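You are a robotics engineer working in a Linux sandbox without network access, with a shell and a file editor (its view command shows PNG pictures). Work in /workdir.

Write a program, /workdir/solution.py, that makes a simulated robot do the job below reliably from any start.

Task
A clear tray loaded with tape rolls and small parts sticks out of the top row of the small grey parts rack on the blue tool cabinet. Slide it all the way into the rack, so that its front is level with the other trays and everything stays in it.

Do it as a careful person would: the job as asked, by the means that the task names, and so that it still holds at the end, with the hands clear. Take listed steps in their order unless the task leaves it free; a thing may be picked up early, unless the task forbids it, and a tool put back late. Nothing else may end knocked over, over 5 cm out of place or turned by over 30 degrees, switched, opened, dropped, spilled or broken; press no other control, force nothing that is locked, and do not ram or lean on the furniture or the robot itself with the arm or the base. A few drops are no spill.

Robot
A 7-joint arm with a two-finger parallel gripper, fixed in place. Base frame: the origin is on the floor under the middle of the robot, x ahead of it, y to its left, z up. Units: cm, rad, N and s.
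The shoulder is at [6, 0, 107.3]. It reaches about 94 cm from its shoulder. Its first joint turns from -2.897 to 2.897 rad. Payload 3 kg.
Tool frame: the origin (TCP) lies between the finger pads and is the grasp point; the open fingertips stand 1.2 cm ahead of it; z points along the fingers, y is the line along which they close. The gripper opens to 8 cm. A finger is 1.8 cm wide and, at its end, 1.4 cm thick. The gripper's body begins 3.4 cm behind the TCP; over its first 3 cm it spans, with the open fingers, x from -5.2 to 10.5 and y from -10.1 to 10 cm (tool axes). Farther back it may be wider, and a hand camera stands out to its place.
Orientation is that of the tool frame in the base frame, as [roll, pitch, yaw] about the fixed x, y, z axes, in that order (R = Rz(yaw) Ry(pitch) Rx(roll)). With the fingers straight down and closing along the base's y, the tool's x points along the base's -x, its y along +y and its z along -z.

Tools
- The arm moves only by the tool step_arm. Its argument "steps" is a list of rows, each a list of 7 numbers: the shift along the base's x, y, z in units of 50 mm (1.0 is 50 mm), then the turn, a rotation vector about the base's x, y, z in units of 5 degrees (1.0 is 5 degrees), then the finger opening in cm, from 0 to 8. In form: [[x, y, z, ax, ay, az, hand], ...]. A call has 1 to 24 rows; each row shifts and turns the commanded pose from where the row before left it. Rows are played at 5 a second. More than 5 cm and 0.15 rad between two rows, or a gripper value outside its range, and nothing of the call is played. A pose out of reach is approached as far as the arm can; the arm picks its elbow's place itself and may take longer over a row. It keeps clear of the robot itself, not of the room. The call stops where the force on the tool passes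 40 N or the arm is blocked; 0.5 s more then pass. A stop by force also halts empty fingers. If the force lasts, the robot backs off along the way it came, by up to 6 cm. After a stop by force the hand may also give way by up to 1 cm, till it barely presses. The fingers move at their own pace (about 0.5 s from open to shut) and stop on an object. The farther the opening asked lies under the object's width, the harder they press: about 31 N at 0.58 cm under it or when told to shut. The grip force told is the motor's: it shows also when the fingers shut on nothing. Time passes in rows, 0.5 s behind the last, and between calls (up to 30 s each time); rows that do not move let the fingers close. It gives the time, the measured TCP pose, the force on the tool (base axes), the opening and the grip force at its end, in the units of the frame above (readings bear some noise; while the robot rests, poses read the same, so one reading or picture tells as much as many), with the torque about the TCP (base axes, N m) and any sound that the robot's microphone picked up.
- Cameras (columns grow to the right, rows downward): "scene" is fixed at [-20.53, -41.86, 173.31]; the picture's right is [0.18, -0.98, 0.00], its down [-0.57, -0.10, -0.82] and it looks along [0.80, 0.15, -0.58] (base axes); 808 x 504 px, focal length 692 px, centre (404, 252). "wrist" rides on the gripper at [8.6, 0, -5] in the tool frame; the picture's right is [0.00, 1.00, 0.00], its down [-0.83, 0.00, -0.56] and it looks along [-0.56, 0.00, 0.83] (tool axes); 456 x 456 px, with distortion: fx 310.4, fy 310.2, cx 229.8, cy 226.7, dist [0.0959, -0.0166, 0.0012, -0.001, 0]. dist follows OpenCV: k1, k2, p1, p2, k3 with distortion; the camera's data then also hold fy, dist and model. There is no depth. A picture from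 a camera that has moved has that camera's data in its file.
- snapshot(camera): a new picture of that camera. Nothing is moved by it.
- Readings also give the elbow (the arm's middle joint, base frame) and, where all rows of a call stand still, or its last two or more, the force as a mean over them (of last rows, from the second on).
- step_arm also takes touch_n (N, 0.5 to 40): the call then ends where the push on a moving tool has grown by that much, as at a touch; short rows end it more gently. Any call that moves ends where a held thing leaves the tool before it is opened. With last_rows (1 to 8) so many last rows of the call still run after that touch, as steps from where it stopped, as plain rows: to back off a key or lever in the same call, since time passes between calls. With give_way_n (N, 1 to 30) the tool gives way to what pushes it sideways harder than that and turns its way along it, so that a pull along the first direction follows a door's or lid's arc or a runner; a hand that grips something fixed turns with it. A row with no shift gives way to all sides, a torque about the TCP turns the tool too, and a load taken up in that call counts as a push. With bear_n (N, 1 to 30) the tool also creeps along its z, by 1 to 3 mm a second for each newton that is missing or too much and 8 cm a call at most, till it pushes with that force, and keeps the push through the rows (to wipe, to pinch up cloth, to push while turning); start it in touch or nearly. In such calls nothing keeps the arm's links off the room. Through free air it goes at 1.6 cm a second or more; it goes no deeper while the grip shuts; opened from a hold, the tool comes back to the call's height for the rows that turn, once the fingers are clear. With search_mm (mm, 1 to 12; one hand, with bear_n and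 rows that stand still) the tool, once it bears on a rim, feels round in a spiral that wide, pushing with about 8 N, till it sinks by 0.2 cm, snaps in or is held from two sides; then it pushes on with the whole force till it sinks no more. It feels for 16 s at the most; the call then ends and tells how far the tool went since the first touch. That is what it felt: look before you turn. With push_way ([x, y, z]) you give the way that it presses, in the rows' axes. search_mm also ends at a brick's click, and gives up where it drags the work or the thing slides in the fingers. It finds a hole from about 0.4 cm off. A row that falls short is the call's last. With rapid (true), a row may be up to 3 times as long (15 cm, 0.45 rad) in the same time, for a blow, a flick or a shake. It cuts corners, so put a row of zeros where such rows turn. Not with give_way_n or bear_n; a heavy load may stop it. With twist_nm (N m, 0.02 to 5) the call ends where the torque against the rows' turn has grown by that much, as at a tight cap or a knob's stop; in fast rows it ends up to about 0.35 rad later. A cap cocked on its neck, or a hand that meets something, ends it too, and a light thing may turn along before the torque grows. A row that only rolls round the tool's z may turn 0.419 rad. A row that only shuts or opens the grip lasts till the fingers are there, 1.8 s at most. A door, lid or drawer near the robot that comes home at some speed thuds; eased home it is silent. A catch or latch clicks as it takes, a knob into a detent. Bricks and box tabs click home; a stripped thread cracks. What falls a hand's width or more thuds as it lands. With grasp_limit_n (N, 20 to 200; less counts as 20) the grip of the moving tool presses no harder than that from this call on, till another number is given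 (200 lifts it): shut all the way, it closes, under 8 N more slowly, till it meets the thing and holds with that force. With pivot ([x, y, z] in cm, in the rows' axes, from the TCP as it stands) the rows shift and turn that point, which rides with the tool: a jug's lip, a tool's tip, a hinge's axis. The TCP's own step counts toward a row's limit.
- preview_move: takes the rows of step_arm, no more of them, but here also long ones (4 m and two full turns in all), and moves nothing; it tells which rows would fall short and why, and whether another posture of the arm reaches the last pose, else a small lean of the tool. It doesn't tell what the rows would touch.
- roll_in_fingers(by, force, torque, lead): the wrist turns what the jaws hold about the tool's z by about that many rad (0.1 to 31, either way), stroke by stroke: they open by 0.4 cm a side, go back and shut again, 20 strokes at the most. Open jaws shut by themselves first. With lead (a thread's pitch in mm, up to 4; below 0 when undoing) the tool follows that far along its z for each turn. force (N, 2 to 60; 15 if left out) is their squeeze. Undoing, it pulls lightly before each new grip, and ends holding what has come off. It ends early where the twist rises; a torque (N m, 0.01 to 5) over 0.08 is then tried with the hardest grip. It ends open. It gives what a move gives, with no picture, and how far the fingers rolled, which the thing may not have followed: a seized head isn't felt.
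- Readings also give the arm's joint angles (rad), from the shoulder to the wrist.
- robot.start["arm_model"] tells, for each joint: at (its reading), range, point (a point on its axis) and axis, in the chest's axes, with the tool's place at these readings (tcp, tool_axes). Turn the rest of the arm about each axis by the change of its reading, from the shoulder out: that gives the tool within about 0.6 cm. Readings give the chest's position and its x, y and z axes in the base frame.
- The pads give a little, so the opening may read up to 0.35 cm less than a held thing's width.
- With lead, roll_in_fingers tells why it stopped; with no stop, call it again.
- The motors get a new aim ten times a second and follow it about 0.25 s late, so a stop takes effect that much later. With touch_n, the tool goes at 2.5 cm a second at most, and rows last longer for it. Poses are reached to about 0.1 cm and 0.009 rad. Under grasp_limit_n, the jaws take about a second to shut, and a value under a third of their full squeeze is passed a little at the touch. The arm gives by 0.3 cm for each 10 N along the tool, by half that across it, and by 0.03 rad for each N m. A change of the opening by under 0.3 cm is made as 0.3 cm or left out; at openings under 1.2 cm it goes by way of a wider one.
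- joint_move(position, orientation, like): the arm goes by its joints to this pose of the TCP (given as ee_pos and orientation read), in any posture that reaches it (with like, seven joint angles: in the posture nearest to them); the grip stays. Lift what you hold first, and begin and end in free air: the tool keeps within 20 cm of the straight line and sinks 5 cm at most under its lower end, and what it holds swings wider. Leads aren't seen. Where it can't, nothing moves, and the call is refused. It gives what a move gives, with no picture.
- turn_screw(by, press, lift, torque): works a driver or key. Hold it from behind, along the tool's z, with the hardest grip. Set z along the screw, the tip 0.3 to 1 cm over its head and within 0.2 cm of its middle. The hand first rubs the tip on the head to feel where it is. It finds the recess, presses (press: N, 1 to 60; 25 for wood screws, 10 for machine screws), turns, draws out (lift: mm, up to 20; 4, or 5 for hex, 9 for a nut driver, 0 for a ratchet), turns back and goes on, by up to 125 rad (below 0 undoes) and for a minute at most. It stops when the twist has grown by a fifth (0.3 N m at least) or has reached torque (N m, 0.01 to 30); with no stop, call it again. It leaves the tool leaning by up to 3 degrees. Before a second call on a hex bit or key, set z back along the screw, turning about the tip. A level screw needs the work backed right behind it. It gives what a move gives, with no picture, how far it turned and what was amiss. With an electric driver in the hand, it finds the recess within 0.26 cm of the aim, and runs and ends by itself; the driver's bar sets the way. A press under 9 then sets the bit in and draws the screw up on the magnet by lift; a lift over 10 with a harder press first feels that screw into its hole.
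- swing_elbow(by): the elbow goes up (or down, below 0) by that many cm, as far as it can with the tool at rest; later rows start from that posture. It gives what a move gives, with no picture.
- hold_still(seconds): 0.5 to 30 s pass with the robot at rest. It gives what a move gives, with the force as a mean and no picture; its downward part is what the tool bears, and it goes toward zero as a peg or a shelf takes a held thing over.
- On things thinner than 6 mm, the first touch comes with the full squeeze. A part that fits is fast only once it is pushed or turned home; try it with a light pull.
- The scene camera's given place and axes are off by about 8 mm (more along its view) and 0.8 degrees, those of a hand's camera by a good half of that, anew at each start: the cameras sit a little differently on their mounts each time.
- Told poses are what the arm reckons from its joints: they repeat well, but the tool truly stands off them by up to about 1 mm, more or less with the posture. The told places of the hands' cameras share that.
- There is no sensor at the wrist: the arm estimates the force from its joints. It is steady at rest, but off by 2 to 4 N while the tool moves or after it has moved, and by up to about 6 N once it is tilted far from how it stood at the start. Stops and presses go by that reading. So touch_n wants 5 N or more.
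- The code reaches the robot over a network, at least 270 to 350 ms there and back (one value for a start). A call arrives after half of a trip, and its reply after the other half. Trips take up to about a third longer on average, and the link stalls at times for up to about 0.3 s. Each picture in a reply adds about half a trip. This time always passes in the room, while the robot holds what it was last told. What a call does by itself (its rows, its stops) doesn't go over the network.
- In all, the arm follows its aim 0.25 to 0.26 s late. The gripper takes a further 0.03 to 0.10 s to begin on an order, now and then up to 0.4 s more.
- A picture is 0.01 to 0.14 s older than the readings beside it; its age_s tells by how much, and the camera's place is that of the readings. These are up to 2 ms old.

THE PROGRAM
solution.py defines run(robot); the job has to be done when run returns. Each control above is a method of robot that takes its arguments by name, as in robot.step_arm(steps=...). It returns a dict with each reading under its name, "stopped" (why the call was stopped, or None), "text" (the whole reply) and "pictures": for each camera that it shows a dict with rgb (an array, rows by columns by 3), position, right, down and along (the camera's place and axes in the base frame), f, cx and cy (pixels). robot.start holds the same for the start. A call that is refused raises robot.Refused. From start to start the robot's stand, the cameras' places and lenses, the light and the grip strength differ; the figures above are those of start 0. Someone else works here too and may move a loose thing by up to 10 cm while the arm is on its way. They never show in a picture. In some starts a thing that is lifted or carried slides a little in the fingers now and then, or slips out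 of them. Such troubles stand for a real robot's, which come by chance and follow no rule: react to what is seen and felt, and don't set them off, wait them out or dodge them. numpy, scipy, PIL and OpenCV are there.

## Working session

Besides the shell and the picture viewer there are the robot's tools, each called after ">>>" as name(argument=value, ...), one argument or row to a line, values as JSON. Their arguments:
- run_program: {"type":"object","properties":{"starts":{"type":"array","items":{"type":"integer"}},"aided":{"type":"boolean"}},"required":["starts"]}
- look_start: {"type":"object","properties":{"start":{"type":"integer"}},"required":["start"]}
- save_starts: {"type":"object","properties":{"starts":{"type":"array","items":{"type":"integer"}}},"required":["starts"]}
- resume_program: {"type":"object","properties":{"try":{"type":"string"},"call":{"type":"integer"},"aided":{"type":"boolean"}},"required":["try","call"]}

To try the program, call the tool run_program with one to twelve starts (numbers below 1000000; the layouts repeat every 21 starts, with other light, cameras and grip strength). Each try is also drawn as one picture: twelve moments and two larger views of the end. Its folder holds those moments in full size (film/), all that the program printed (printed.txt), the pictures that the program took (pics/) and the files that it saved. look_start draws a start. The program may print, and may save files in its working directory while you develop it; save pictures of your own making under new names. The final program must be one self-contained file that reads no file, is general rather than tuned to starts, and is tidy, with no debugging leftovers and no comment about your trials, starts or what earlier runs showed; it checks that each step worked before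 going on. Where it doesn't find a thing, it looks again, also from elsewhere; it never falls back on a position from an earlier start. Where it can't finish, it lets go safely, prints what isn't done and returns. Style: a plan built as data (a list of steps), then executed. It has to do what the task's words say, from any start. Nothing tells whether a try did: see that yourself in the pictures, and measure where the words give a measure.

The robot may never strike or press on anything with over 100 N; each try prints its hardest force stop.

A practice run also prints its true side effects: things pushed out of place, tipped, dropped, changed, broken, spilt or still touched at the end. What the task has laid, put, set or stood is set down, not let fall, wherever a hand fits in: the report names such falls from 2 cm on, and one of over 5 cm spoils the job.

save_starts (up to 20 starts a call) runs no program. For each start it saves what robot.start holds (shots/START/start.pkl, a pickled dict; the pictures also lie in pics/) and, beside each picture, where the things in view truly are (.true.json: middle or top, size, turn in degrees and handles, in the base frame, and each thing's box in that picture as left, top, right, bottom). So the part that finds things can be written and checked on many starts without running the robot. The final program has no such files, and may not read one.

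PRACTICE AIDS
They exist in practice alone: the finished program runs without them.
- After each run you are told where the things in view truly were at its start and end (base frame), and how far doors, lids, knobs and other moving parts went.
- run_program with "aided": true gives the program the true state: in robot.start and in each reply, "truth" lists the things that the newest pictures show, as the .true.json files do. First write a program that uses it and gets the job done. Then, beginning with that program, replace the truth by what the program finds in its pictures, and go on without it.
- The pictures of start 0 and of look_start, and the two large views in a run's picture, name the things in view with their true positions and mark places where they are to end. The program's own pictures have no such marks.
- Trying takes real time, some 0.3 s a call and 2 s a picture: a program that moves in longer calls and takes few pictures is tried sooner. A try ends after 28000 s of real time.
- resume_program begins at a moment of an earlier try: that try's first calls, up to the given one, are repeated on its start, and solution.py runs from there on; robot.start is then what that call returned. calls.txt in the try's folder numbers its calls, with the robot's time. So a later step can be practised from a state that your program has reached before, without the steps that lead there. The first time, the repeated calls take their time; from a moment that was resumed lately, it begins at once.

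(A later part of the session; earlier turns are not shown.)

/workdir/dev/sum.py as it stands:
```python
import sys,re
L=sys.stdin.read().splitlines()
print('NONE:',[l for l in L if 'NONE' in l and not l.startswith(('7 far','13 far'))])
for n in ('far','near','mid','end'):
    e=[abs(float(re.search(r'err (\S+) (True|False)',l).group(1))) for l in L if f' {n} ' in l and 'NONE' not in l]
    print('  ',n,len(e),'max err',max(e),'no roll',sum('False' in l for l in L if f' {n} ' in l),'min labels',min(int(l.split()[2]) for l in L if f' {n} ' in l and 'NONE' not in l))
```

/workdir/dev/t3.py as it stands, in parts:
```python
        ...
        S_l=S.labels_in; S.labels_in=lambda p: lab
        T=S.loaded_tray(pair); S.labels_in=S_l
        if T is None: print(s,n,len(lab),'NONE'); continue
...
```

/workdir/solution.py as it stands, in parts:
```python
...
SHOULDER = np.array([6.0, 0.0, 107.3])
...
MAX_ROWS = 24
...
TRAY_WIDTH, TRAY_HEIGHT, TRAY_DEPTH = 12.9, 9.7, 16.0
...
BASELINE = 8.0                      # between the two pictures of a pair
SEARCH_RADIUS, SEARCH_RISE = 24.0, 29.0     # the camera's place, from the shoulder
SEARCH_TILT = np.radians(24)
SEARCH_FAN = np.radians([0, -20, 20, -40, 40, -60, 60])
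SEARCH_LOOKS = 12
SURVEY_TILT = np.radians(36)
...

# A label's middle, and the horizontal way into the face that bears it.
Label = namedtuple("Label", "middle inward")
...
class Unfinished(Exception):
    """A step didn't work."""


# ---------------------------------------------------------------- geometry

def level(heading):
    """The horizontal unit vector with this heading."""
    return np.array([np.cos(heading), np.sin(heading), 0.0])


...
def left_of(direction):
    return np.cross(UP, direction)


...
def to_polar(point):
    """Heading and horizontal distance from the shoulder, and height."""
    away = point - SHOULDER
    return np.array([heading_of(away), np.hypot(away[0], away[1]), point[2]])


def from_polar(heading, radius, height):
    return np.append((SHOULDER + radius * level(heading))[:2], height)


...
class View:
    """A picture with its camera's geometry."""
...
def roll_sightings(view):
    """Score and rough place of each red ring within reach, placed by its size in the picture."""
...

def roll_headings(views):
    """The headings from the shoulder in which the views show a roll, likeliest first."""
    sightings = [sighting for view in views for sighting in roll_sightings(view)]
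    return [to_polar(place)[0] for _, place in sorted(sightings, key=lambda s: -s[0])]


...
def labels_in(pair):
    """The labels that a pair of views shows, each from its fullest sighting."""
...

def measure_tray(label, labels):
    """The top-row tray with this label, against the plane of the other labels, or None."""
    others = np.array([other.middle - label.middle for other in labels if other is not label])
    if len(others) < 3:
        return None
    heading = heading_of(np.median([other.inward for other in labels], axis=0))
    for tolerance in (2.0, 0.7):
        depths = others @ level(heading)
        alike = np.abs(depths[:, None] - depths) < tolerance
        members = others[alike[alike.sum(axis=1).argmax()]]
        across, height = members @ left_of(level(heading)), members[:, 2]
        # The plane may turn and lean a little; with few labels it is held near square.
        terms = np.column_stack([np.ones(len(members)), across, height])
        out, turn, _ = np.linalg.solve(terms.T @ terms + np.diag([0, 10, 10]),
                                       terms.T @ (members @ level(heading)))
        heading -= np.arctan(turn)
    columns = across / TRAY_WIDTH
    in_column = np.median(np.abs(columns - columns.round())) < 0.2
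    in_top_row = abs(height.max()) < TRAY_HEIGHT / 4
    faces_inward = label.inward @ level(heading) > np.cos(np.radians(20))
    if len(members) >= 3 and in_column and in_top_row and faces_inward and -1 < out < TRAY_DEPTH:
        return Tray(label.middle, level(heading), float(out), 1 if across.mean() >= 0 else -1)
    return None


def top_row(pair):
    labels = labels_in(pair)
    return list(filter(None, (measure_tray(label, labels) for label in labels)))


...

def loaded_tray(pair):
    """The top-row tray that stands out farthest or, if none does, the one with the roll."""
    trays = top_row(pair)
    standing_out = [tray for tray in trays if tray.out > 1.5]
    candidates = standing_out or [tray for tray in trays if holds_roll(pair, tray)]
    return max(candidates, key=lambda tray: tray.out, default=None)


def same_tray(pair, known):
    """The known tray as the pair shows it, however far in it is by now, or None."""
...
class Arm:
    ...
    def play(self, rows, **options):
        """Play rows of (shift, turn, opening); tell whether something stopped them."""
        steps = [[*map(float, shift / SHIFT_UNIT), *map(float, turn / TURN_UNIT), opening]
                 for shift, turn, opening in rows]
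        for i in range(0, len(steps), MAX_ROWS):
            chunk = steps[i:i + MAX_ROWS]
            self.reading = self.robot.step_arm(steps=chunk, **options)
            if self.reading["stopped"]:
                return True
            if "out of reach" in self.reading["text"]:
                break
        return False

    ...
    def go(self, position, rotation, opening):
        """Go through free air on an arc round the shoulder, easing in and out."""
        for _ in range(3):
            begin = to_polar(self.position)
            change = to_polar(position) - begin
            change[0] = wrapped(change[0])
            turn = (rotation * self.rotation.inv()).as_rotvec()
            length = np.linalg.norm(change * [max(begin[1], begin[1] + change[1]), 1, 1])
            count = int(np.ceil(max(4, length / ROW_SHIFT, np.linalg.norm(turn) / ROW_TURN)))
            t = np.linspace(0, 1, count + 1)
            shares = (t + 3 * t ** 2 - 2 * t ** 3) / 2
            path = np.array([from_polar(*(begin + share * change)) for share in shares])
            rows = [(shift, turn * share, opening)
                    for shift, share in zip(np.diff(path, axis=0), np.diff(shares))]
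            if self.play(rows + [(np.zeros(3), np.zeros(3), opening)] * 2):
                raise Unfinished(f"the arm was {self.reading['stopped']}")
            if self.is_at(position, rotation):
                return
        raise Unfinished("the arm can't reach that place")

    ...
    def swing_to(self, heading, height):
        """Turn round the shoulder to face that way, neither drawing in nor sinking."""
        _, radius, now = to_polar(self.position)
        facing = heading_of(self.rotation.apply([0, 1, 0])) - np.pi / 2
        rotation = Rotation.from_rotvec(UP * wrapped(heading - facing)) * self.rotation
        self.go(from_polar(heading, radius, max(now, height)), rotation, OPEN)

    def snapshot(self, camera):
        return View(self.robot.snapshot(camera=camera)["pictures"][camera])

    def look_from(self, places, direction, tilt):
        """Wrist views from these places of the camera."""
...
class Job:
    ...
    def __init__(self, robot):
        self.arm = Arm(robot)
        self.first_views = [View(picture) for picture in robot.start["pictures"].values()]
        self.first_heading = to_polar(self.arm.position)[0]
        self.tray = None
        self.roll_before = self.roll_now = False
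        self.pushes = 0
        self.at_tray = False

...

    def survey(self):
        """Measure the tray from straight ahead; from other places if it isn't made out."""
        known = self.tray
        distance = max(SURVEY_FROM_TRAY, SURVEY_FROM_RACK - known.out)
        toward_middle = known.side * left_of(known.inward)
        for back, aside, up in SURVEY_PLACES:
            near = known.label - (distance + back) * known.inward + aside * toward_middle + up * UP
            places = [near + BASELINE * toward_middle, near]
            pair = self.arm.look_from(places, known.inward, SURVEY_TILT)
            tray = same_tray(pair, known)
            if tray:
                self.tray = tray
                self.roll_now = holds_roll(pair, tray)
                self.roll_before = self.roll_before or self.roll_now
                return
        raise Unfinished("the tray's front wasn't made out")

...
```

>>> run_program(
  starts=[7,4,13,8,15,3],
)

```text
start 7: the program ran to its end; ended at 45 s after 18 calls; force stops 0; side effects: none; picture: runs/005_start7/film.png
truly, at the start (base frame, cm): top right parts cabinet drawer middle [11.9, 53.5, 119.2], slid to 12.0 (shut 0.0, open 12.5); top left parts cabinet drawer middle [-13.9, 65.5, 119.2], slid to 0.0 (shut 0.0, open 12.5); top middle parts cabinet drawer middle [-1.0, 65.5, 119.2], slid to 0.0 (shut 0.0, open 12.5); strap button middle [8.5, 54.3, 117.2], turned -5.0 degrees; control knob middle [8.4, 57.7, 117.2], turned 0.0 degrees; insulating tape middle [10.1, 49.7, 117.5], turned 0.0 degrees; strap button middle [11.9, 53.2, 117.2], turned 11.0 degrees; middle left parts cabinet drawer middle [-13.9, 65.5, 109.5], slid to 0.0 (shut 0.0, open 12.5); control knob middle [11.9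, 57.7, 117.2], turned 0.0 degrees; middle middle parts cabinet drawer middle [-1.0, 65.5, 109.5], slid to 0.0 (shut 0.0, open 12.5); strap button middle [15.3, 53.5, 117.2], turned 1.0 degrees; insulating tape middle [15.1, 49.1, 117.6], turned 0.0 degrees; control knob middle [15.4, 57.7, 117.2], turned 0.0 degrees; middle right parts cabinet drawer middle [11.9, 65.5, 109.5], slid to 0.0 (shut 0.0, open 12.5); bottom left parts cabinet drawer middle [-13.9, 65.5, 99.8], slid to 0.0 (shut 0.0, open 12.5); bottom middle parts cabinet drawer middle [-1.0, 65.5, 99.8], slid to 0.0 (shut 0.0, open 12.5)
truly, at the end (base frame, cm): top right parts cabinet drawer middle [11.9, 65.5, 119.2], slid to -0.0 (shut 0.0, open 12.5); insulating tape middle [15.1, 61.1, 117.6], turned 0.0 degrees; insulating tape middle [10.1, 61.7, 117.5], turned 0.0 degrees; top middle parts cabinet drawer middle [-1.0, 65.5, 119.2], slid to 0.0 (shut 0.0, open 12.5); control knob middle [11.9, 69.6, 117.2], turned 0.0 degrees; control knob middle [8.4, 69.6, 117.2], turned 0.0 degrees; control knob middle [15.4, 69.6, 117.2], turned 0.0 degrees; middle right parts cabinet drawer middle [11.9, 65.5, 109.5], slid to 0.0 (shut 0.0, open 12.5); bridge saddle middle [15.3, 63.7, 107.1], turned 0.0 degrees; bridge saddle middle [11.9, 66.6, 107.1], turned -11.0 degrees; middle middle parts cabinet drawer middle [-1.0, 65.5, 109.5], slid to 0.0 (shut 0.0, open 12.5); polishing cloth middle [9.2, 43.3, 96.1], its own corners [[-0.6, 32.8, 96.2], [19.1, 33.2, 96.1], [18.7, 53.1, 96.1], [-1.0, 52.6, 96.2]], 100% lying open; top left parts cabinet drawer middle [-13.9, 65.5, 119.2], slid to 0.0 (shut 0.0, open 12.5); bottom right parts cabinet drawer middle [11.9, 65.5, 99.8], slid to 0.0 (shut 0.0,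 open 12.5); fret wire middle [8.5, 62.6, 97.3], turned 13.0 degrees; fret wire middle [15.3, 62.8, 97.3], turned -8.0 degrees
truly, parts that move: top right parts cabinet drawer slides from 0 (shut) to 125 (open) mm: 120 at the start, -0 to 120 on the way, -0 at the end; top left parts cabinet drawer slides from 0 (shut) to 125 (open) mm: 0 at the start, 0 to 0 on the way, 0 at the end; top middle parts cabinet drawer slides from 0 (shut) to 125 (open) mm: 0 at the start, 0 to 0 on the way, 0 at the end; middle left parts cabinet drawer slides from 0 (shut) to 125 (open) mm: 0 at the start, 0 to 0 on the way, 0 at the end; middle middle parts cabinet drawer slides from 0 (shut) to 125 (open) mm: 0 at the start, 0 to 0 on the way, 0 at the end; middle right parts cabinet drawer slides from 0 (shut) to 125 (open) mm: 0 at the start, 0 to 0 on the way, 0 at the end; bottom left parts cabinet drawer slides from 0 (shut) to 125 (open) mm: 0 at the start, 0 to 0 on the way, 0 at the end; bottom middle parts cabinet drawer slides from 0 (shut) to 125 (open) mm: 0 at the start, 0 to 0 on the way, 0 at the end
Done: find the tray.
Done: measure the tray.
Done: line up the fingertips.
Done: push the tray home.
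Done: draw the hand back.
Done: check that the tray is level.
Done: check that it is still loaded.
The tray is in, 0.01 cm from the plane of the other fronts.

start 4: the program ran to its end; ended at 43 s after 18 calls; force stops 0; side effects: none; picture: runs/005_start4/film.png
truly, at the start (base frame, cm): top right parts cabinet drawer middle [11.9, 53.5, 119.2], slid to 12.0 (shut 0.0, open 12.5); strap button middle [8.5, 54.3, 117.2], turned -5.0 degrees; insulating tape middle [10.1, 49.7, 117.5], turned 0.0 degrees; top middle parts cabinet drawer middle [-1.0, 65.5, 119.2], slid to 0.0 (shut 0.0, open 12.5); control knob middle [8.4, 57.7, 117.2], turned 0.0 degrees; strap button middle [11.9, 53.2, 117.2], turned 11.0 degrees; string nut middle [-10.5, 63.4, 116.8], turned -2.0 degrees; control knob middle [11.9, 57.7, 117.2], turned 0.0 degrees; insulating tape middle [15.1, 49.1, 117.6], turned 0.0 degrees; top left parts cabinet drawer middle [-13.9, 65.5, 119.2], slid to 0.0 (shut 0.0, open 12.5); string nut middle [-13.9, 63.2, 116.8], turned 10.0 degrees; strap button middle [15.3, 53.5, 117.2], turned 1.0 degrees; control knob middle [15.4, 57.7, 117.2], turned 0.0 degrees; middle middle parts cabinet drawer middle [-1.0, 65.5, 109.5], slid to 0.0 (shut 0.0, open 12.5); middle left parts cabinet drawer middle [-13.9, 65.5, 109.5], slid to 0.0 (shut 0.0, open 12.5); middle right parts cabinet drawer middle [11.9, 65.5, 109.5], slid to 0.0 (shut 0.0, open 12.5)
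truly, at the end (base frame, cm): top right parts cabinet drawer middle [11.9, 65.5, 119.2], slid to -0.0 (shut 0.0, open 12.5); insulating tape middle [15.1, 60.9, 117.6], turned 0.0 degrees; insulating tape middle [10.1, 61.5, 117.5], turned 0.0 degrees; strap button middle [11.9, 65.1, 117.2], turned 11.0 degrees; strap button middle [8.5, 66.2, 117.2], turned -5.0 degrees; top middle parts cabinet drawer middle [-1.0, 65.5, 119.2], slid to 0.0 (shut 0.0, open 12.5); control knob middle [11.9, 69.5, 117.2], turned 0.0 degrees; control knob middle [8.4, 69.5, 117.2], turned 0.0 degrees; control knob middle [15.4, 69.5, 117.2], turned 0.0 degrees; middle right parts cabinet drawer middle [11.9, 65.5, 109.5], slid to 0.0 (shut 0.0, open 12.5); bridge saddle middle [15.3, 63.7, 107.1], turned 0.0 degrees; bridge saddle middle [11.9, 66.6, 107.1], turned -11.0 degrees; middle middle parts cabinet drawer middle [-1.0, 65.5, 109.5], slid to 0.0 (shut 0.0, open 12.5); bridge saddle middle [8.5, 68.0, 107.1], turned -2.0 degrees; polishing cloth middle [9.2, 43.3, 96.1], its own corners [[-0.6, 32.8, 96.2], [19.1, 33.2, 96.1], [18.7, 53.1, 96.1], [-1.0, 52.6, 96.2]], 100% lying open; top left parts cabinet drawer middle [-13.9, 65.5, 119.2], slid to 0.0 (shut 0.0, open 12.5)
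truly, parts that move: top right parts cabinet drawer slides from 0 (shut) to 125 (open) mm: 120 at the start, -0 to 120 on the way, -0 at the end; top middle parts cabinet drawer slides from 0 (shut) to 125 (open) mm: 0 at the start, 0 to 0 on the way, 0 at the end; top left parts cabinet drawer slides from 0 (shut) to 125 (open) mm: 0 at the start, 0 to 0 on the way, 0 at the end; middle middle parts cabinet drawer slides from 0 (shut) to 125 (open) mm: 0 at the start, 0 to 0 on the way, 0 at the end; middle left parts cabinet drawer slides from 0 (shut) to 125 (open) mm: 0 at the start, 0 to 0 on the way, 0 at the end; middle right parts cabinet drawer slides from 0 (shut) to 125 (open) mm: 0 at the start, 0 to 0 on the way, 0 at the end; bottom right parts cabinet drawer slides from 0 (shut) to 125 (open) mm: 0 at the start, 0 to 0 on the way, 0 at the end
Done: find the tray.
Done: measure the tray.
Done: line up the fingertips.
Done: push the tray home.
Done: draw the hand back.
Done: check that the tray is level.
Done: check that it is still loaded.
The tray is in, 0.01 cm from the plane of the other fronts.

start 13: the program ran to its end; ended at 45 s after 18 calls; force stops 0; side effects: none; picture: runs/005_start13/film.png
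truly, at the start (base frame, cm): top right parts cabinet drawer middle [11.9, 53.5, 119.2], slid to 12.0 (shut 0.0, open 12.5); top left parts cabinet drawer middle [-13.9, 65.5, 119.2], slid to 0.0 (shut 0.0, open 12.5); top middle parts cabinet drawer middle [-1.0, 65.5, 119.2], slid to 0.0 (shut 0.0, open 12.5); strap button middle [8.5, 54.3, 117.2], turned -5.0 degrees; control knob middle [8.4, 57.7, 117.2], turned 0.0 degrees; insulating tape middle [10.1, 49.7, 117.5], turned 0.0 degrees; strap button middle [11.9, 53.2, 117.2], turned 11.0 degrees; control knob middle [11.9, 57.7, 117.2], turned 0.0 degrees; middle left parts cabinet drawer middle [-13.9, 65.5, 109.5], slid to 0.0 (shut 0.0, open 12.5); middle middle parts cabinet drawer middle [-1.0, 65.5, 109.5], slid to 0.0 (shut 0.0, open 12.5); strap button middle [15.3, 53.5, 117.2], turned 1.0 degrees; insulating tape middle [15.1, 49.1, 117.6], turned 0.0 degrees; control knob middle [15.4, 57.7, 117.2], turned 0.0 degrees; middle right parts cabinet drawer middle [11.9, 65.5, 109.5], slid to 0.0 (shut 0.0, open 12.5); bottom left parts cabinet drawer middle [-13.9, 65.5, 99.8], slid to 0.0 (shut 0.0, open 12.5); bottom middle parts cabinet drawer middle [-1.0, 65.5, 99.8], slid to 0.0 (shut 0.0, open 12.5)
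truly, at the end (base frame, cm): top right parts cabinet drawer middle [11.9, 65.5, 119.2], slid to -0.0 (shut 0.0, open 12.5); insulating tape middle [15.1, 60.8, 117.6], turned 0.0 degrees; insulating tape middle [10.1, 61.4, 117.5], turned 0.0 degrees; strap button middle [8.5, 66.1, 117.2], turned -5.0 degrees; top middle parts cabinet drawer middle [-1.0, 65.5, 119.2], slid to 0.0 (shut 0.0, open 12.5); control knob middle [11.9, 69.4, 117.2], turned 0.0 degrees; control knob middle [8.4, 69.4, 117.2], turned 0.0 degrees; control knob middle [15.4, 69.4, 117.2], turned 0.0 degrees; middle right parts cabinet drawer middle [11.9, 65.5, 109.5], slid to 0.0 (shut 0.0, open 12.5); bridge saddle middle [15.3, 63.7, 107.1], turned 0.0 degrees; middle middle parts cabinet drawer middle [-1.0, 65.5, 109.5], slid to 0.0 (shut 0.0, open 12.5); bridge saddle middle [11.9, 66.6, 107.1], turned -11.0 degrees; polishing cloth middle [9.2, 43.3, 96.1], its own corners [[-0.6, 32.8, 96.2], [19.1, 33.2, 96.1], [18.7, 53.1, 96.1], [-1.0, 52.6, 96.2]], 100% lying open; top left parts cabinet drawer middle [-13.9, 65.5, 119.2], slid to 0.0 (shut 0.0, open 12.5); bottom right parts cabinet drawer middle [11.9, 65.5, 99.8], slid to 0.0 (shut 0.0, open 12.5); fret wire middle [8.5, 62.6, 97.3], turned 13.0 degrees
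truly, parts that move: top right parts cabinet drawer slides from 0 (shut) to 125 (open) mm: 120 at the start, -0 to 120 on the way, -0 at the end; top left parts cabinet drawer slides from 0 (shut) to 125 (open) mm: 0 at the start, 0 to 0 on the way, 0 at the end; top middle parts cabinet drawer slides from 0 (shut) to 125 (open) mm: 0 at the start, 0 to 0 on the way, 0 at the end; middle left parts cabinet drawer slides from 0 (shut) to 125 (open) mm: 0 at the start, 0 to 0 on the way, 0 at the end; middle middle parts cabinet drawer slides from 0 (shut) to 125 (open) mm: 0 at the start, 0 to 0 on the way, 0 at the end; middle right parts cabinet drawer slides from 0 (shut) to 125 (open) mm: 0 at the start, 0 to 0 on the way, 0 at the end; bottom left parts cabinet drawer slides from 0 (shut) to 125 (open) mm: 0 at the start, 0 to 0 on the way, 0 at the end; bottom middle parts cabinet drawer slides from 0 (shut) to 125 (open) mm: 0 at the start, 0 to 0 on the way, 0 at the end
Done: find the tray.
Done: measure the tray.
Done: line up the fingertips.
Done: push the tray home.
Done: draw the hand back.
Done: check that the tray is level.
Done: check that it is still loaded.
The tray is in, 0.00 cm from the plane of the other fronts.

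start 8: the program ran to its end; ended at 41 s after 18 calls; force stops 0; side effects: none; picture: runs/005_start8/film.png
truly, at the start (base frame, cm): top right parts cabinet drawer middle [32.9, -49.8, 119.2], slid to 12.0 (shut 0.0, open 12.5); insulating tape middle [27.6, -49.0, 117.6], turned -135.0 degrees; insulating tape middle [31.5, -45.8, 117.5], turned -135.0 degrees; strap button middle [30.5, -52.2, 117.2], turned -134.0 degrees; strap button middle [32.7, -49.6, 117.2], turned -124.0 degrees
truly, at the end (base frame, cm): top right parts cabinet drawer middle [41.4, -58.3, 119.2], slid to -0.0 (shut 0.0, open 12.5); insulating tape middle [35.9, -57.3, 117.6], turned -135.0 degrees; insulating tape middle [39.9, -54.1, 117.5], turned -135.0 degrees; top middle parts cabinet drawer middle [50.6, -49.1, 119.2], slid to 0.0 (shut 0.0, open 12.5); control knob middle [44.2, -61.1, 117.2], turned -135.0 degrees; control knob middle [46.7, -58.6, 117.2], turned -135.0 degrees; control knob middle [41.8, -63.6, 117.2], turned -135.0 degrees; middle right parts cabinet drawer middle [41.4, -58.3, 109.5], slid to 0.0 (shut 0.0, open 12.5); bridge saddle middle [37.8, -59.4, 107.1], turned -135.0 degrees; middle middle parts cabinet drawer middle [50.6, -49.1, 109.5], slid to 0.0 (shut 0.0, open 12.5); bridge saddle middle [42.2, -59.0, 107.1], turned -146.0 degrees; polishing cloth middle [27.6, -40.6, 96.1], its own corners [[27.2, -26.3, 96.2], [13.6, -40.5, 96.1], [27.9, -54.3, 96.1], [41.5, -40.0, 96.2]], 100% lying open; top left parts cabinet drawer middle [59.7, -40.0, 119.2], slid to 0.0 (shut 0.0, open 12.5); bottom right parts cabinet drawer middle [41.4, -58.3, 99.8], slid to 0.0 (shut 0.0, open 12.5); fret wire middle [41.7,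 -53.8, 97.3], turned -122.0 degrees; fret wire middle [37.1, -58.8, 97.3], turned -143.0 degrees
truly, parts that move: top right parts cabinet drawer slides from 0 (shut) to 125 (open) mm: 120 at the start, -0 to 120 on the way, -0 at the end; top middle parts cabinet drawer slides from 0 (shut) to 125 (open) mm: 0 at the start, 0 to 0 on the way, 0 at the end; top left parts cabinet drawer slides from 0 (shut) to 125 (open) mm: 0 at the start, 0 to 0 on the way, 0 at the end; middle right parts cabinet drawer slides from 0 (shut) to 125 (open) mm: 0 at the start, 0 to 0 on the way, 0 at the end; middle middle parts cabinet drawer slides from 0 (shut) to 125 (open) mm: 0 at the start, 0 to 0 on the way, 0 at the end; bottom right parts cabinet drawer slides from 0 (shut) to 125 (open) mm: 0 at the start, 0 to 0 on the way, 0 at the end
Done: find the tray.
Done: measure the tray.
Done: line up the fingertips.
Done: push the tray home.
Done: draw the hand back.
Done: check that the tray is level.
Done: check that it is still loaded.
The tray is in, 0.04 cm from the plane of the other fronts.

start 15: the program ran to its end; ended at 43 s after 18 calls; force stops 0; side effects: none; picture: runs/005_start15/film.png
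truly, at the start (base frame, cm): top right parts cabinet drawer middle [11.9, 53.5, 119.2], slid to 12.0 (shut 0.0, open 12.5); insulating tape middle [15.1, 49.1, 117.6], turned 0.0 degrees; strap button middle [15.3, 53.5, 117.2], turned 1.0 degrees; insulating tape middle [10.1, 49.7, 117.5], turned 0.0 degrees; strap button middle [11.9, 53.2, 117.2], turned 11.0 degrees; control knob middle [15.4, 57.7, 117.2], turned 0.0 degrees; strap button middle [8.5, 54.3, 117.2], turned -5.0 degrees; control knob middle [11.9, 57.7, 117.2], turned 0.0 degrees; control knob middle [8.4, 57.7, 117.2], turned 0.0 degrees; kitchen scale tare button middle [37.5, 37.4, 97.9], slid to -0.0 (shut 0.0, open 0.2); kitchen scale middle [32.0, 46.0, 96.9], turned 0.0 degrees
truly, at the end (base frame, cm): top right parts cabinet drawer middle [11.9, 65.5, 119.2], slid to -0.0 (shut 0.0, open 12.5); insulating tape middle [10.1, 61.7, 117.5], turned 0.0 degrees; insulating tape middle [15.1, 61.1, 117.6], turned 0.0 degrees; top middle parts cabinet drawer middle [-1.0, 65.5, 119.2], slid to 0.0 (shut 0.0, open 12.5); control knob middle [11.9, 69.7, 117.2], turned 0.0 degrees; control knob middle [8.4, 69.7, 117.2], turned 0.0 degrees; control knob middle [15.4, 69.7, 117.2], turned 0.0 degrees; middle right parts cabinet drawer middle [11.9, 65.5, 109.5], slid to 0.0 (shut 0.0, open 12.5); bridge saddle middle [15.3, 63.7, 107.1], turned 0.0 degrees; string nut middle [-10.5, 63.4, 116.8], turned -2.0 degrees; middle middle parts cabinet drawer middle [-1.0, 65.5, 109.5], slid to 0.0 (shut 0.0, open 12.5); bridge saddle middle [11.9, 66.6, 107.1], turned -11.0 degrees; polishing cloth middle [9.2, 43.3, 96.1], its own corners [[-0.6, 32.8, 96.2], [19.1, 33.2, 96.1], [18.7, 53.1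, 96.1], [-1.0, 52.6, 96.2]], 100% lying open; top left parts cabinet drawer middle [-13.9, 65.5, 119.2], slid to 0.0 (shut 0.0, open 12.5); bottom right parts cabinet drawer middle [11.9, 65.5, 99.8], slid to 0.0 (shut 0.0, open 12.5); fret wire middle [8.5, 62.6, 97.3], turned 13.0 degrees
truly, parts that move: top right parts cabinet drawer slides from 0 (shut) to 125 (open) mm: 120 at the start, -0 to 120 on the way, -0 at the end; kitchen scale tare button slides from 0 (shut) to 2 (open) mm: -0 at the start, -0 to -0 on the way, -0 at the end; top middle parts cabinet drawer slides from 0 (shut) to 125 (open) mm: 0 at the start, 0 to 0 on the way, 0 at the end; middle right parts cabinet drawer slides from 0 (shut) to 125 (open) mm: 0 at the start, 0 to 0 on the way, 0 at the end; middle middle parts cabinet drawer slides from 0 (shut) to 125 (open) mm: 0 at the start, 0 to 0 on the way, 0 at the end; top left parts cabinet drawer slides from 0 (shut) to 125 (open) mm: 0 at the start, 0 to 0 on the way, 0 at the end; middle left parts cabinet drawer slides from 0 (shut) to 125 (open) mm: 0 at the start, 0 to 0 on the way, 0 at the end; bottom right parts cabinet drawer slides from 0 (shut) to 125 (open) mm: 0 at the start, 0 to 0 on the way, 0 at the end
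Done: find the tray.
Done: measure the tray.
Done: line up the fingertips.
Done: push the tray home.
Done: draw the hand back.
Done: check that the tray is level.
Done: check that it is still loaded.
The tray is in, 0.00 cm from the plane of the other fronts.

start 3: the program ran to its end; ended at 42 s after 18 calls; force stops 0; side effects: none; picture: runs/005_start3/film.png
truly, at the start (base frame, cm): top right parts cabinet drawer middle [36.5, -46.3, 119.2], slid to 12.0 (shut 0.0, open 12.5); insulating tape middle [35.1, -42.2, 117.5], turned -135.0 degrees; insulating tape middle [31.1, -45.4, 117.6], turned -135.0 degrees; strap button middle [39.4, -44.4, 117.2], turned -140.0 degrees; strap button middle [36.3, -46.1, 117.2], turned -124.0 degrees; control knob middle [41.9, -46.7, 117.2], turned -135.0 degrees; strap button middle [34.0, -48.6, 117.2], turned -134.0 degrees; control knob middle [39.4, -49.2, 117.2], turned -135.0 degrees; control knob middle [36.9, -51.7, 117.2], turned -135.0 degrees; top middle parts cabinet drawer middle [54.1, -45.6, 119.2], slid to 0.0 (shut 0.0, open 12.5); string nut middle [61.6, -34.8, 116.8], turned -125.0 degrees; top left parts cabinet drawer middle [63.2, -36.5, 119.2], slid to 0.0 (shut 0.0, open 12.5); string pack middle [42.9, -18.6, 98.0], turned -126.0 degrees; string pack middle [43.2, -18.3, 97.2], turned -133.0 degrees; string pack middle [43.5, -18.0, 96.4], turned -140.0 degrees; middle middle parts cabinet drawer middle [54.1, -45.6, 109.5], slid to 0.0 (shut 0.0, open 12.5)
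truly, at the end (base frame, cm): top right parts cabinet drawer middle [45.0, -54.8, 119.2], slid to -0.0 (shut 0.0, open 12.5); insulating tape middle [39.4, -53.7, 117.6], turned -135.0 degrees; insulating tape middle [43.4, -50.5, 117.5], turned -135.0 degrees; strap button middle [47.8, -52.8, 117.2], turned -140.0 degrees; top middle parts cabinet drawer middle [54.1, -45.6, 119.2], slid to 0.0 (shut 0.0, open 12.5); control knob middle [47.7, -57.5, 117.2], turned -135.0 degrees; control knob middle [50.2, -55.0, 117.2], turned -135.0 degrees; control knob middle [45.2, -60.0, 117.2], turned -135.0 degrees; middle right parts cabinet drawer middle [45.0, -54.8, 109.5], slid to 0.0 (shut 0.0, open 12.5); bridge saddle middle [41.3, -55.9, 107.1], turned -135.0 degrees; middle middle parts cabinet drawer middle [54.1, -45.6, 109.5], slid to 0.0 (shut 0.0, open 12.5); bridge saddle middle [45.7, -55.5, 107.1], turned -146.0 degrees; polishing cloth middle [31.2, -37.1, 96.1], its own corners [[30.7, -22.7, 96.2], [17.1, -37.0, 96.1], [31.4, -50.8, 96.1], [45.0, -36.5, 96.2]], 100% lying open; top left parts cabinet drawer middle [63.2, -36.5, 119.2], slid to 0.0 (shut 0.0, open 12.5); bottom right parts cabinet drawer middle [45.0, -54.8, 99.8], slid to 0.0 (shut 0.0, open 12.5); fret wire middle [45.3, -50.3, 97.3], turned -122.0 degrees
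truly, parts that move: top right parts cabinet drawer slides from 0 (shut) to 125 (open) mm: 120 at the start, -0 to 120 on the way, -0 at the end; top middle parts cabinet drawer slides from 0 (shut) to 125 (open) mm: 0 at the start, 0 to 0 on the way, 0 at the end; top left parts cabinet drawer slides from 0 (shut) to 125 (open) mm: 0 at the start, 0 to 0 on the way, 0 at the end; middle middle parts cabinet drawer slides from 0 (shut) to 125 (open) mm: 0 at the start, 0 to 0 on the way, 0 at the end; middle right parts cabinet drawer slides from 0 (shut) to 125 (open) mm: 0 at the start, 0 to 0 on the way, 0 at the end; bottom right parts cabinet drawer slides from 0 (shut) to 125 (open) mm: 0 at the start, 0 to 0 on the way, 0 at the end
Done: find the tray.
Done: measure the tray.
Done: line up the fingertips.
Done: push the tray home.
Done: draw the hand back.
Done: check that the tray is level.
Done: check that it is still loaded.
The tray is in, 0.03 cm from the plane of the other fronts.
```

```bash
cd /workdir; python3 - <<'E'
s=open('solution.py').read()
def rep(a,b):
    global s
    assert s.count(a)==1,a
    s=s.replace(a,b)
rep('''SEARCH_RADIUS, SEARCH_RISE = 24.0, 29.0     # the camera's place, from the shoulder
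''','''SEARCH_RADIUS = (24.0, 38.0)        # the camera's distance from the shoulder
SEARCH_RISE = 29.0                  # its height over the shoulder
SEARCH_FROM_ROLL = 26.0
''')
rep('''def roll_headings(views):
    """The headings from the shoulder in which the views show a roll, likeliest first."""
    sightings = [sighting for view in views for sighting in roll_sightings(view)]
    return [to_polar(place)[0] for _, place in sorted(sightings, key=lambda s: -s[0])]
''','''def roll_lookouts(views):
    """A Lookout on each roll that the views show, likeliest first."""
    sightings = [sighting for view in views for sighting in roll_sightings(view)]
    places = [to_polar(place) for _, place in sorted(sightings, key=lambda s: -s[0])]
    return [Lookout(heading, np.clip(radius - SEARCH_FROM_ROLL, *SEARCH_RADIUS))
            for heading, radius, _ in places]
''')
rep('''# A label's middle, and''','''# Where the camera stands to search, looking outward from the shoulder.
Lookout = namedtuple("Lookout", "heading radius")
# A label's middle, and''')
rep('''def measure_tray(label, labels):
    """The top-row tray with this label, against the plane of the other labels, or None."""''','''def measure_tray(label, labels, least):
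    """The top-row tray with this label, against a plane of at least so many others, or None."""''')
rep("    if len(others) < 3:\n","    if len(others) < least:\n")
rep('''    if len(members) >= 3 and in_column and in_top_row and faces_inward and -1 < out < TRAY_DEPTH:
''','''    if (len(members) >= least and in_column and in_top_row and faces_inward
            and -1 < out < TRAY_DEPTH):
''')
rep('''def top_row(pair):
    labels = labels_in(pair)
    return list(filter(None, (measure_tray(label, labels) for label in labels)))
''','''def top_row(pair, least=3):
    labels = labels_in(pair)
    return list(filter(None, (measure_tray(label, labels, least) for label in labels)))
''')
rep('''def loaded_tray(pair):''','''def loaded_tray(pair, least=3):''')
rep('''    trays = top_row(pair)
''','''    trays = top_row(pair, least)
''')
i=s.index("        self.first_views ="); j=s.index("    def survey(self)")
s=s[:i]+'''        self.lookouts = roll_lookouts([View(p) for p in robot.start["pictures"].values()])
        ahead = self.lookouts[0].heading if self.lookouts else to_polar(self.arm.position)[0]
        self.lookouts += [Lookout(ahead + turn, radius)
                          for radius in (SEARCH_RADIUS[0], np.mean(SEARCH_RADIUS))
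                          for turn in SEARCH_FAN]
        self.tried = []
        self.tray = None
        self.roll_before = self.roll_now = False
        self.pushes = 0
        self.at_tray = False

    def next_lookout(self):
        """The best lookout that isn't next to one already used."""
        for lookout in self.lookouts:
            place = from_polar(*lookout, SHOULDER[2] + SEARCH_RISE)
            if all(np.linalg.norm(place - old) > 2.5 for old in self.tried):
                self.tried.append(place)
                return place, lookout.heading
        raise Unfinished("no tray was seen in any direction")

    def find_tray(self):
        for _ in range(SEARCH_LOOKS):
            place, heading = self.next_lookout()
            aside = left_of(level(heading)) * BASELINE / 2
            try:
                self.arm.swing_to(heading, place[2])
                pair = self.arm.look_from([place - aside, place + aside], level(heading), SEARCH_TILT)
            except OutOfReach:
                continue
            self.tray = loaded_tray(pair, least=2)
            if self.tray:
                return
            self.lookouts = roll_lookouts(pair + [self.arm.snapshot("scene")]) + self.lookouts
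        raise Unfinished("no tray was seen")

'''+s[j:]
rep('''    """A step didn't work."""
''','''    """A step didn't work."""


class OutOfReach(Unfinished):
    """The arm couldn't take a pose."""
''')
rep('''raise Unfinished("the arm can't reach that place")''','''raise OutOfReach("the arm can't reach that place")''')
rep('''            pair = self.arm.look_from(places, known.inward, SURVEY_TILT)
            tray = same_tray(pair, known)
''','''            try:
                pair = self.arm.look_from(places, known.inward, SURVEY_TILT)
            except OutOfReach:
                continue
            tray = same_tray(pair, known) if self.pushes else loaded_tray(pair)
''')
rep('''            self.tray = loaded_tray(pair, least=2)
            if self.tray:
                return
''','''            tray = loaded_tray(pair, least=2)
            if tray:
                self.tray = tray
                return
''')
rep('''            chunk = steps[i:i + MAX_ROWS]
            self.reading = self.robot.step_arm(steps=chunk, **options)
''','''            self.reading = self.robot.step_arm(steps=steps[i:i + MAX_ROWS], **options)
''')
open('solution.py','w').write(s)
E
sed -i 's/T=S.loaded_tray(pair);/T=S.loaded_tray(pair,2 if n=="far" else 3);/' dev/t3.py
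python3 dev/t3.py 0.8 1 2 | python3 dev/sum.py; cp solution.py dev/good.py
```

```text
NONE: ['2 far 4 NONE', '17 far 2 NONE']
   far 6 max err 0.47 no roll 0 min labels 4
   near 10 max err 0.07 no roll 0 min labels 4
   mid 10 max err 0.06 no roll 0 min labels 4
   end 10 max err 0.05 no roll 0 min labels 5
```

>>> save_starts(
  starts=[21,22,25,28,42,43,46,49,63,64,67,70,500,501,502,503,504,505,506,507],
)

```text
shots/21: start.pkl, pics/000_scene.true.json, pics/000_wrist.true.json
shots/22: start.pkl, pics/000_scene.true.json, pics/000_wrist.true.json
shots/25: start.pkl, pics/000_scene.true.json, pics/000_wrist.true.json
shots/28: start.pkl, pics/000_scene.true.json, pics/000_wrist.true.json
shots/42: start.pkl, pics/000_scene.true.json, pics/000_wrist.true.json
shots/43: start.pkl, pics/000_scene.true.json, pics/000_wrist.true.json
shots/46: start.pkl, pics/000_scene.true.json, pics/000_wrist.true.json
shots/49: start.pkl, pics/000_scene.true.json, pics/000_wrist.true.json
shots/63: start.pkl, pics/000_scene.true.json, pics/000_wrist.true.json
shots/64: start.pkl, pics/000_scene.true.json, pics/000_wrist.true.json
shots/67: start.pkl, pics/000_scene.true.json, pics/000_wrist.true.json
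shots/70: start.pkl, pics/000_scene.true.json, pics/000_wrist.true.json
shots/500: start.pkl, pics/000_scene.true.json, pics/000_wrist.true.json
shots/501: start.pkl, pics/000_scene.true.json, pics/000_wrist.true.json
shots/502: start.pkl, pics/000_scene.true.json, pics/000_wrist.true.json
shots/503: start.pkl, pics/000_scene.true.json, pics/000_wrist.true.json
shots/504: start.pkl, pics/000_scene.true.json, pics/000_wrist.true.json
shots/505: start.pkl, pics/000_scene.true.json, pics/000_wrist.true.json
shots/506: start.pkl, pics/000_scene.true.json, pics/000_wrist.true.json
shots/507: start.pkl, pics/000_scene.true.json, pics/000_wrist.true.json
```

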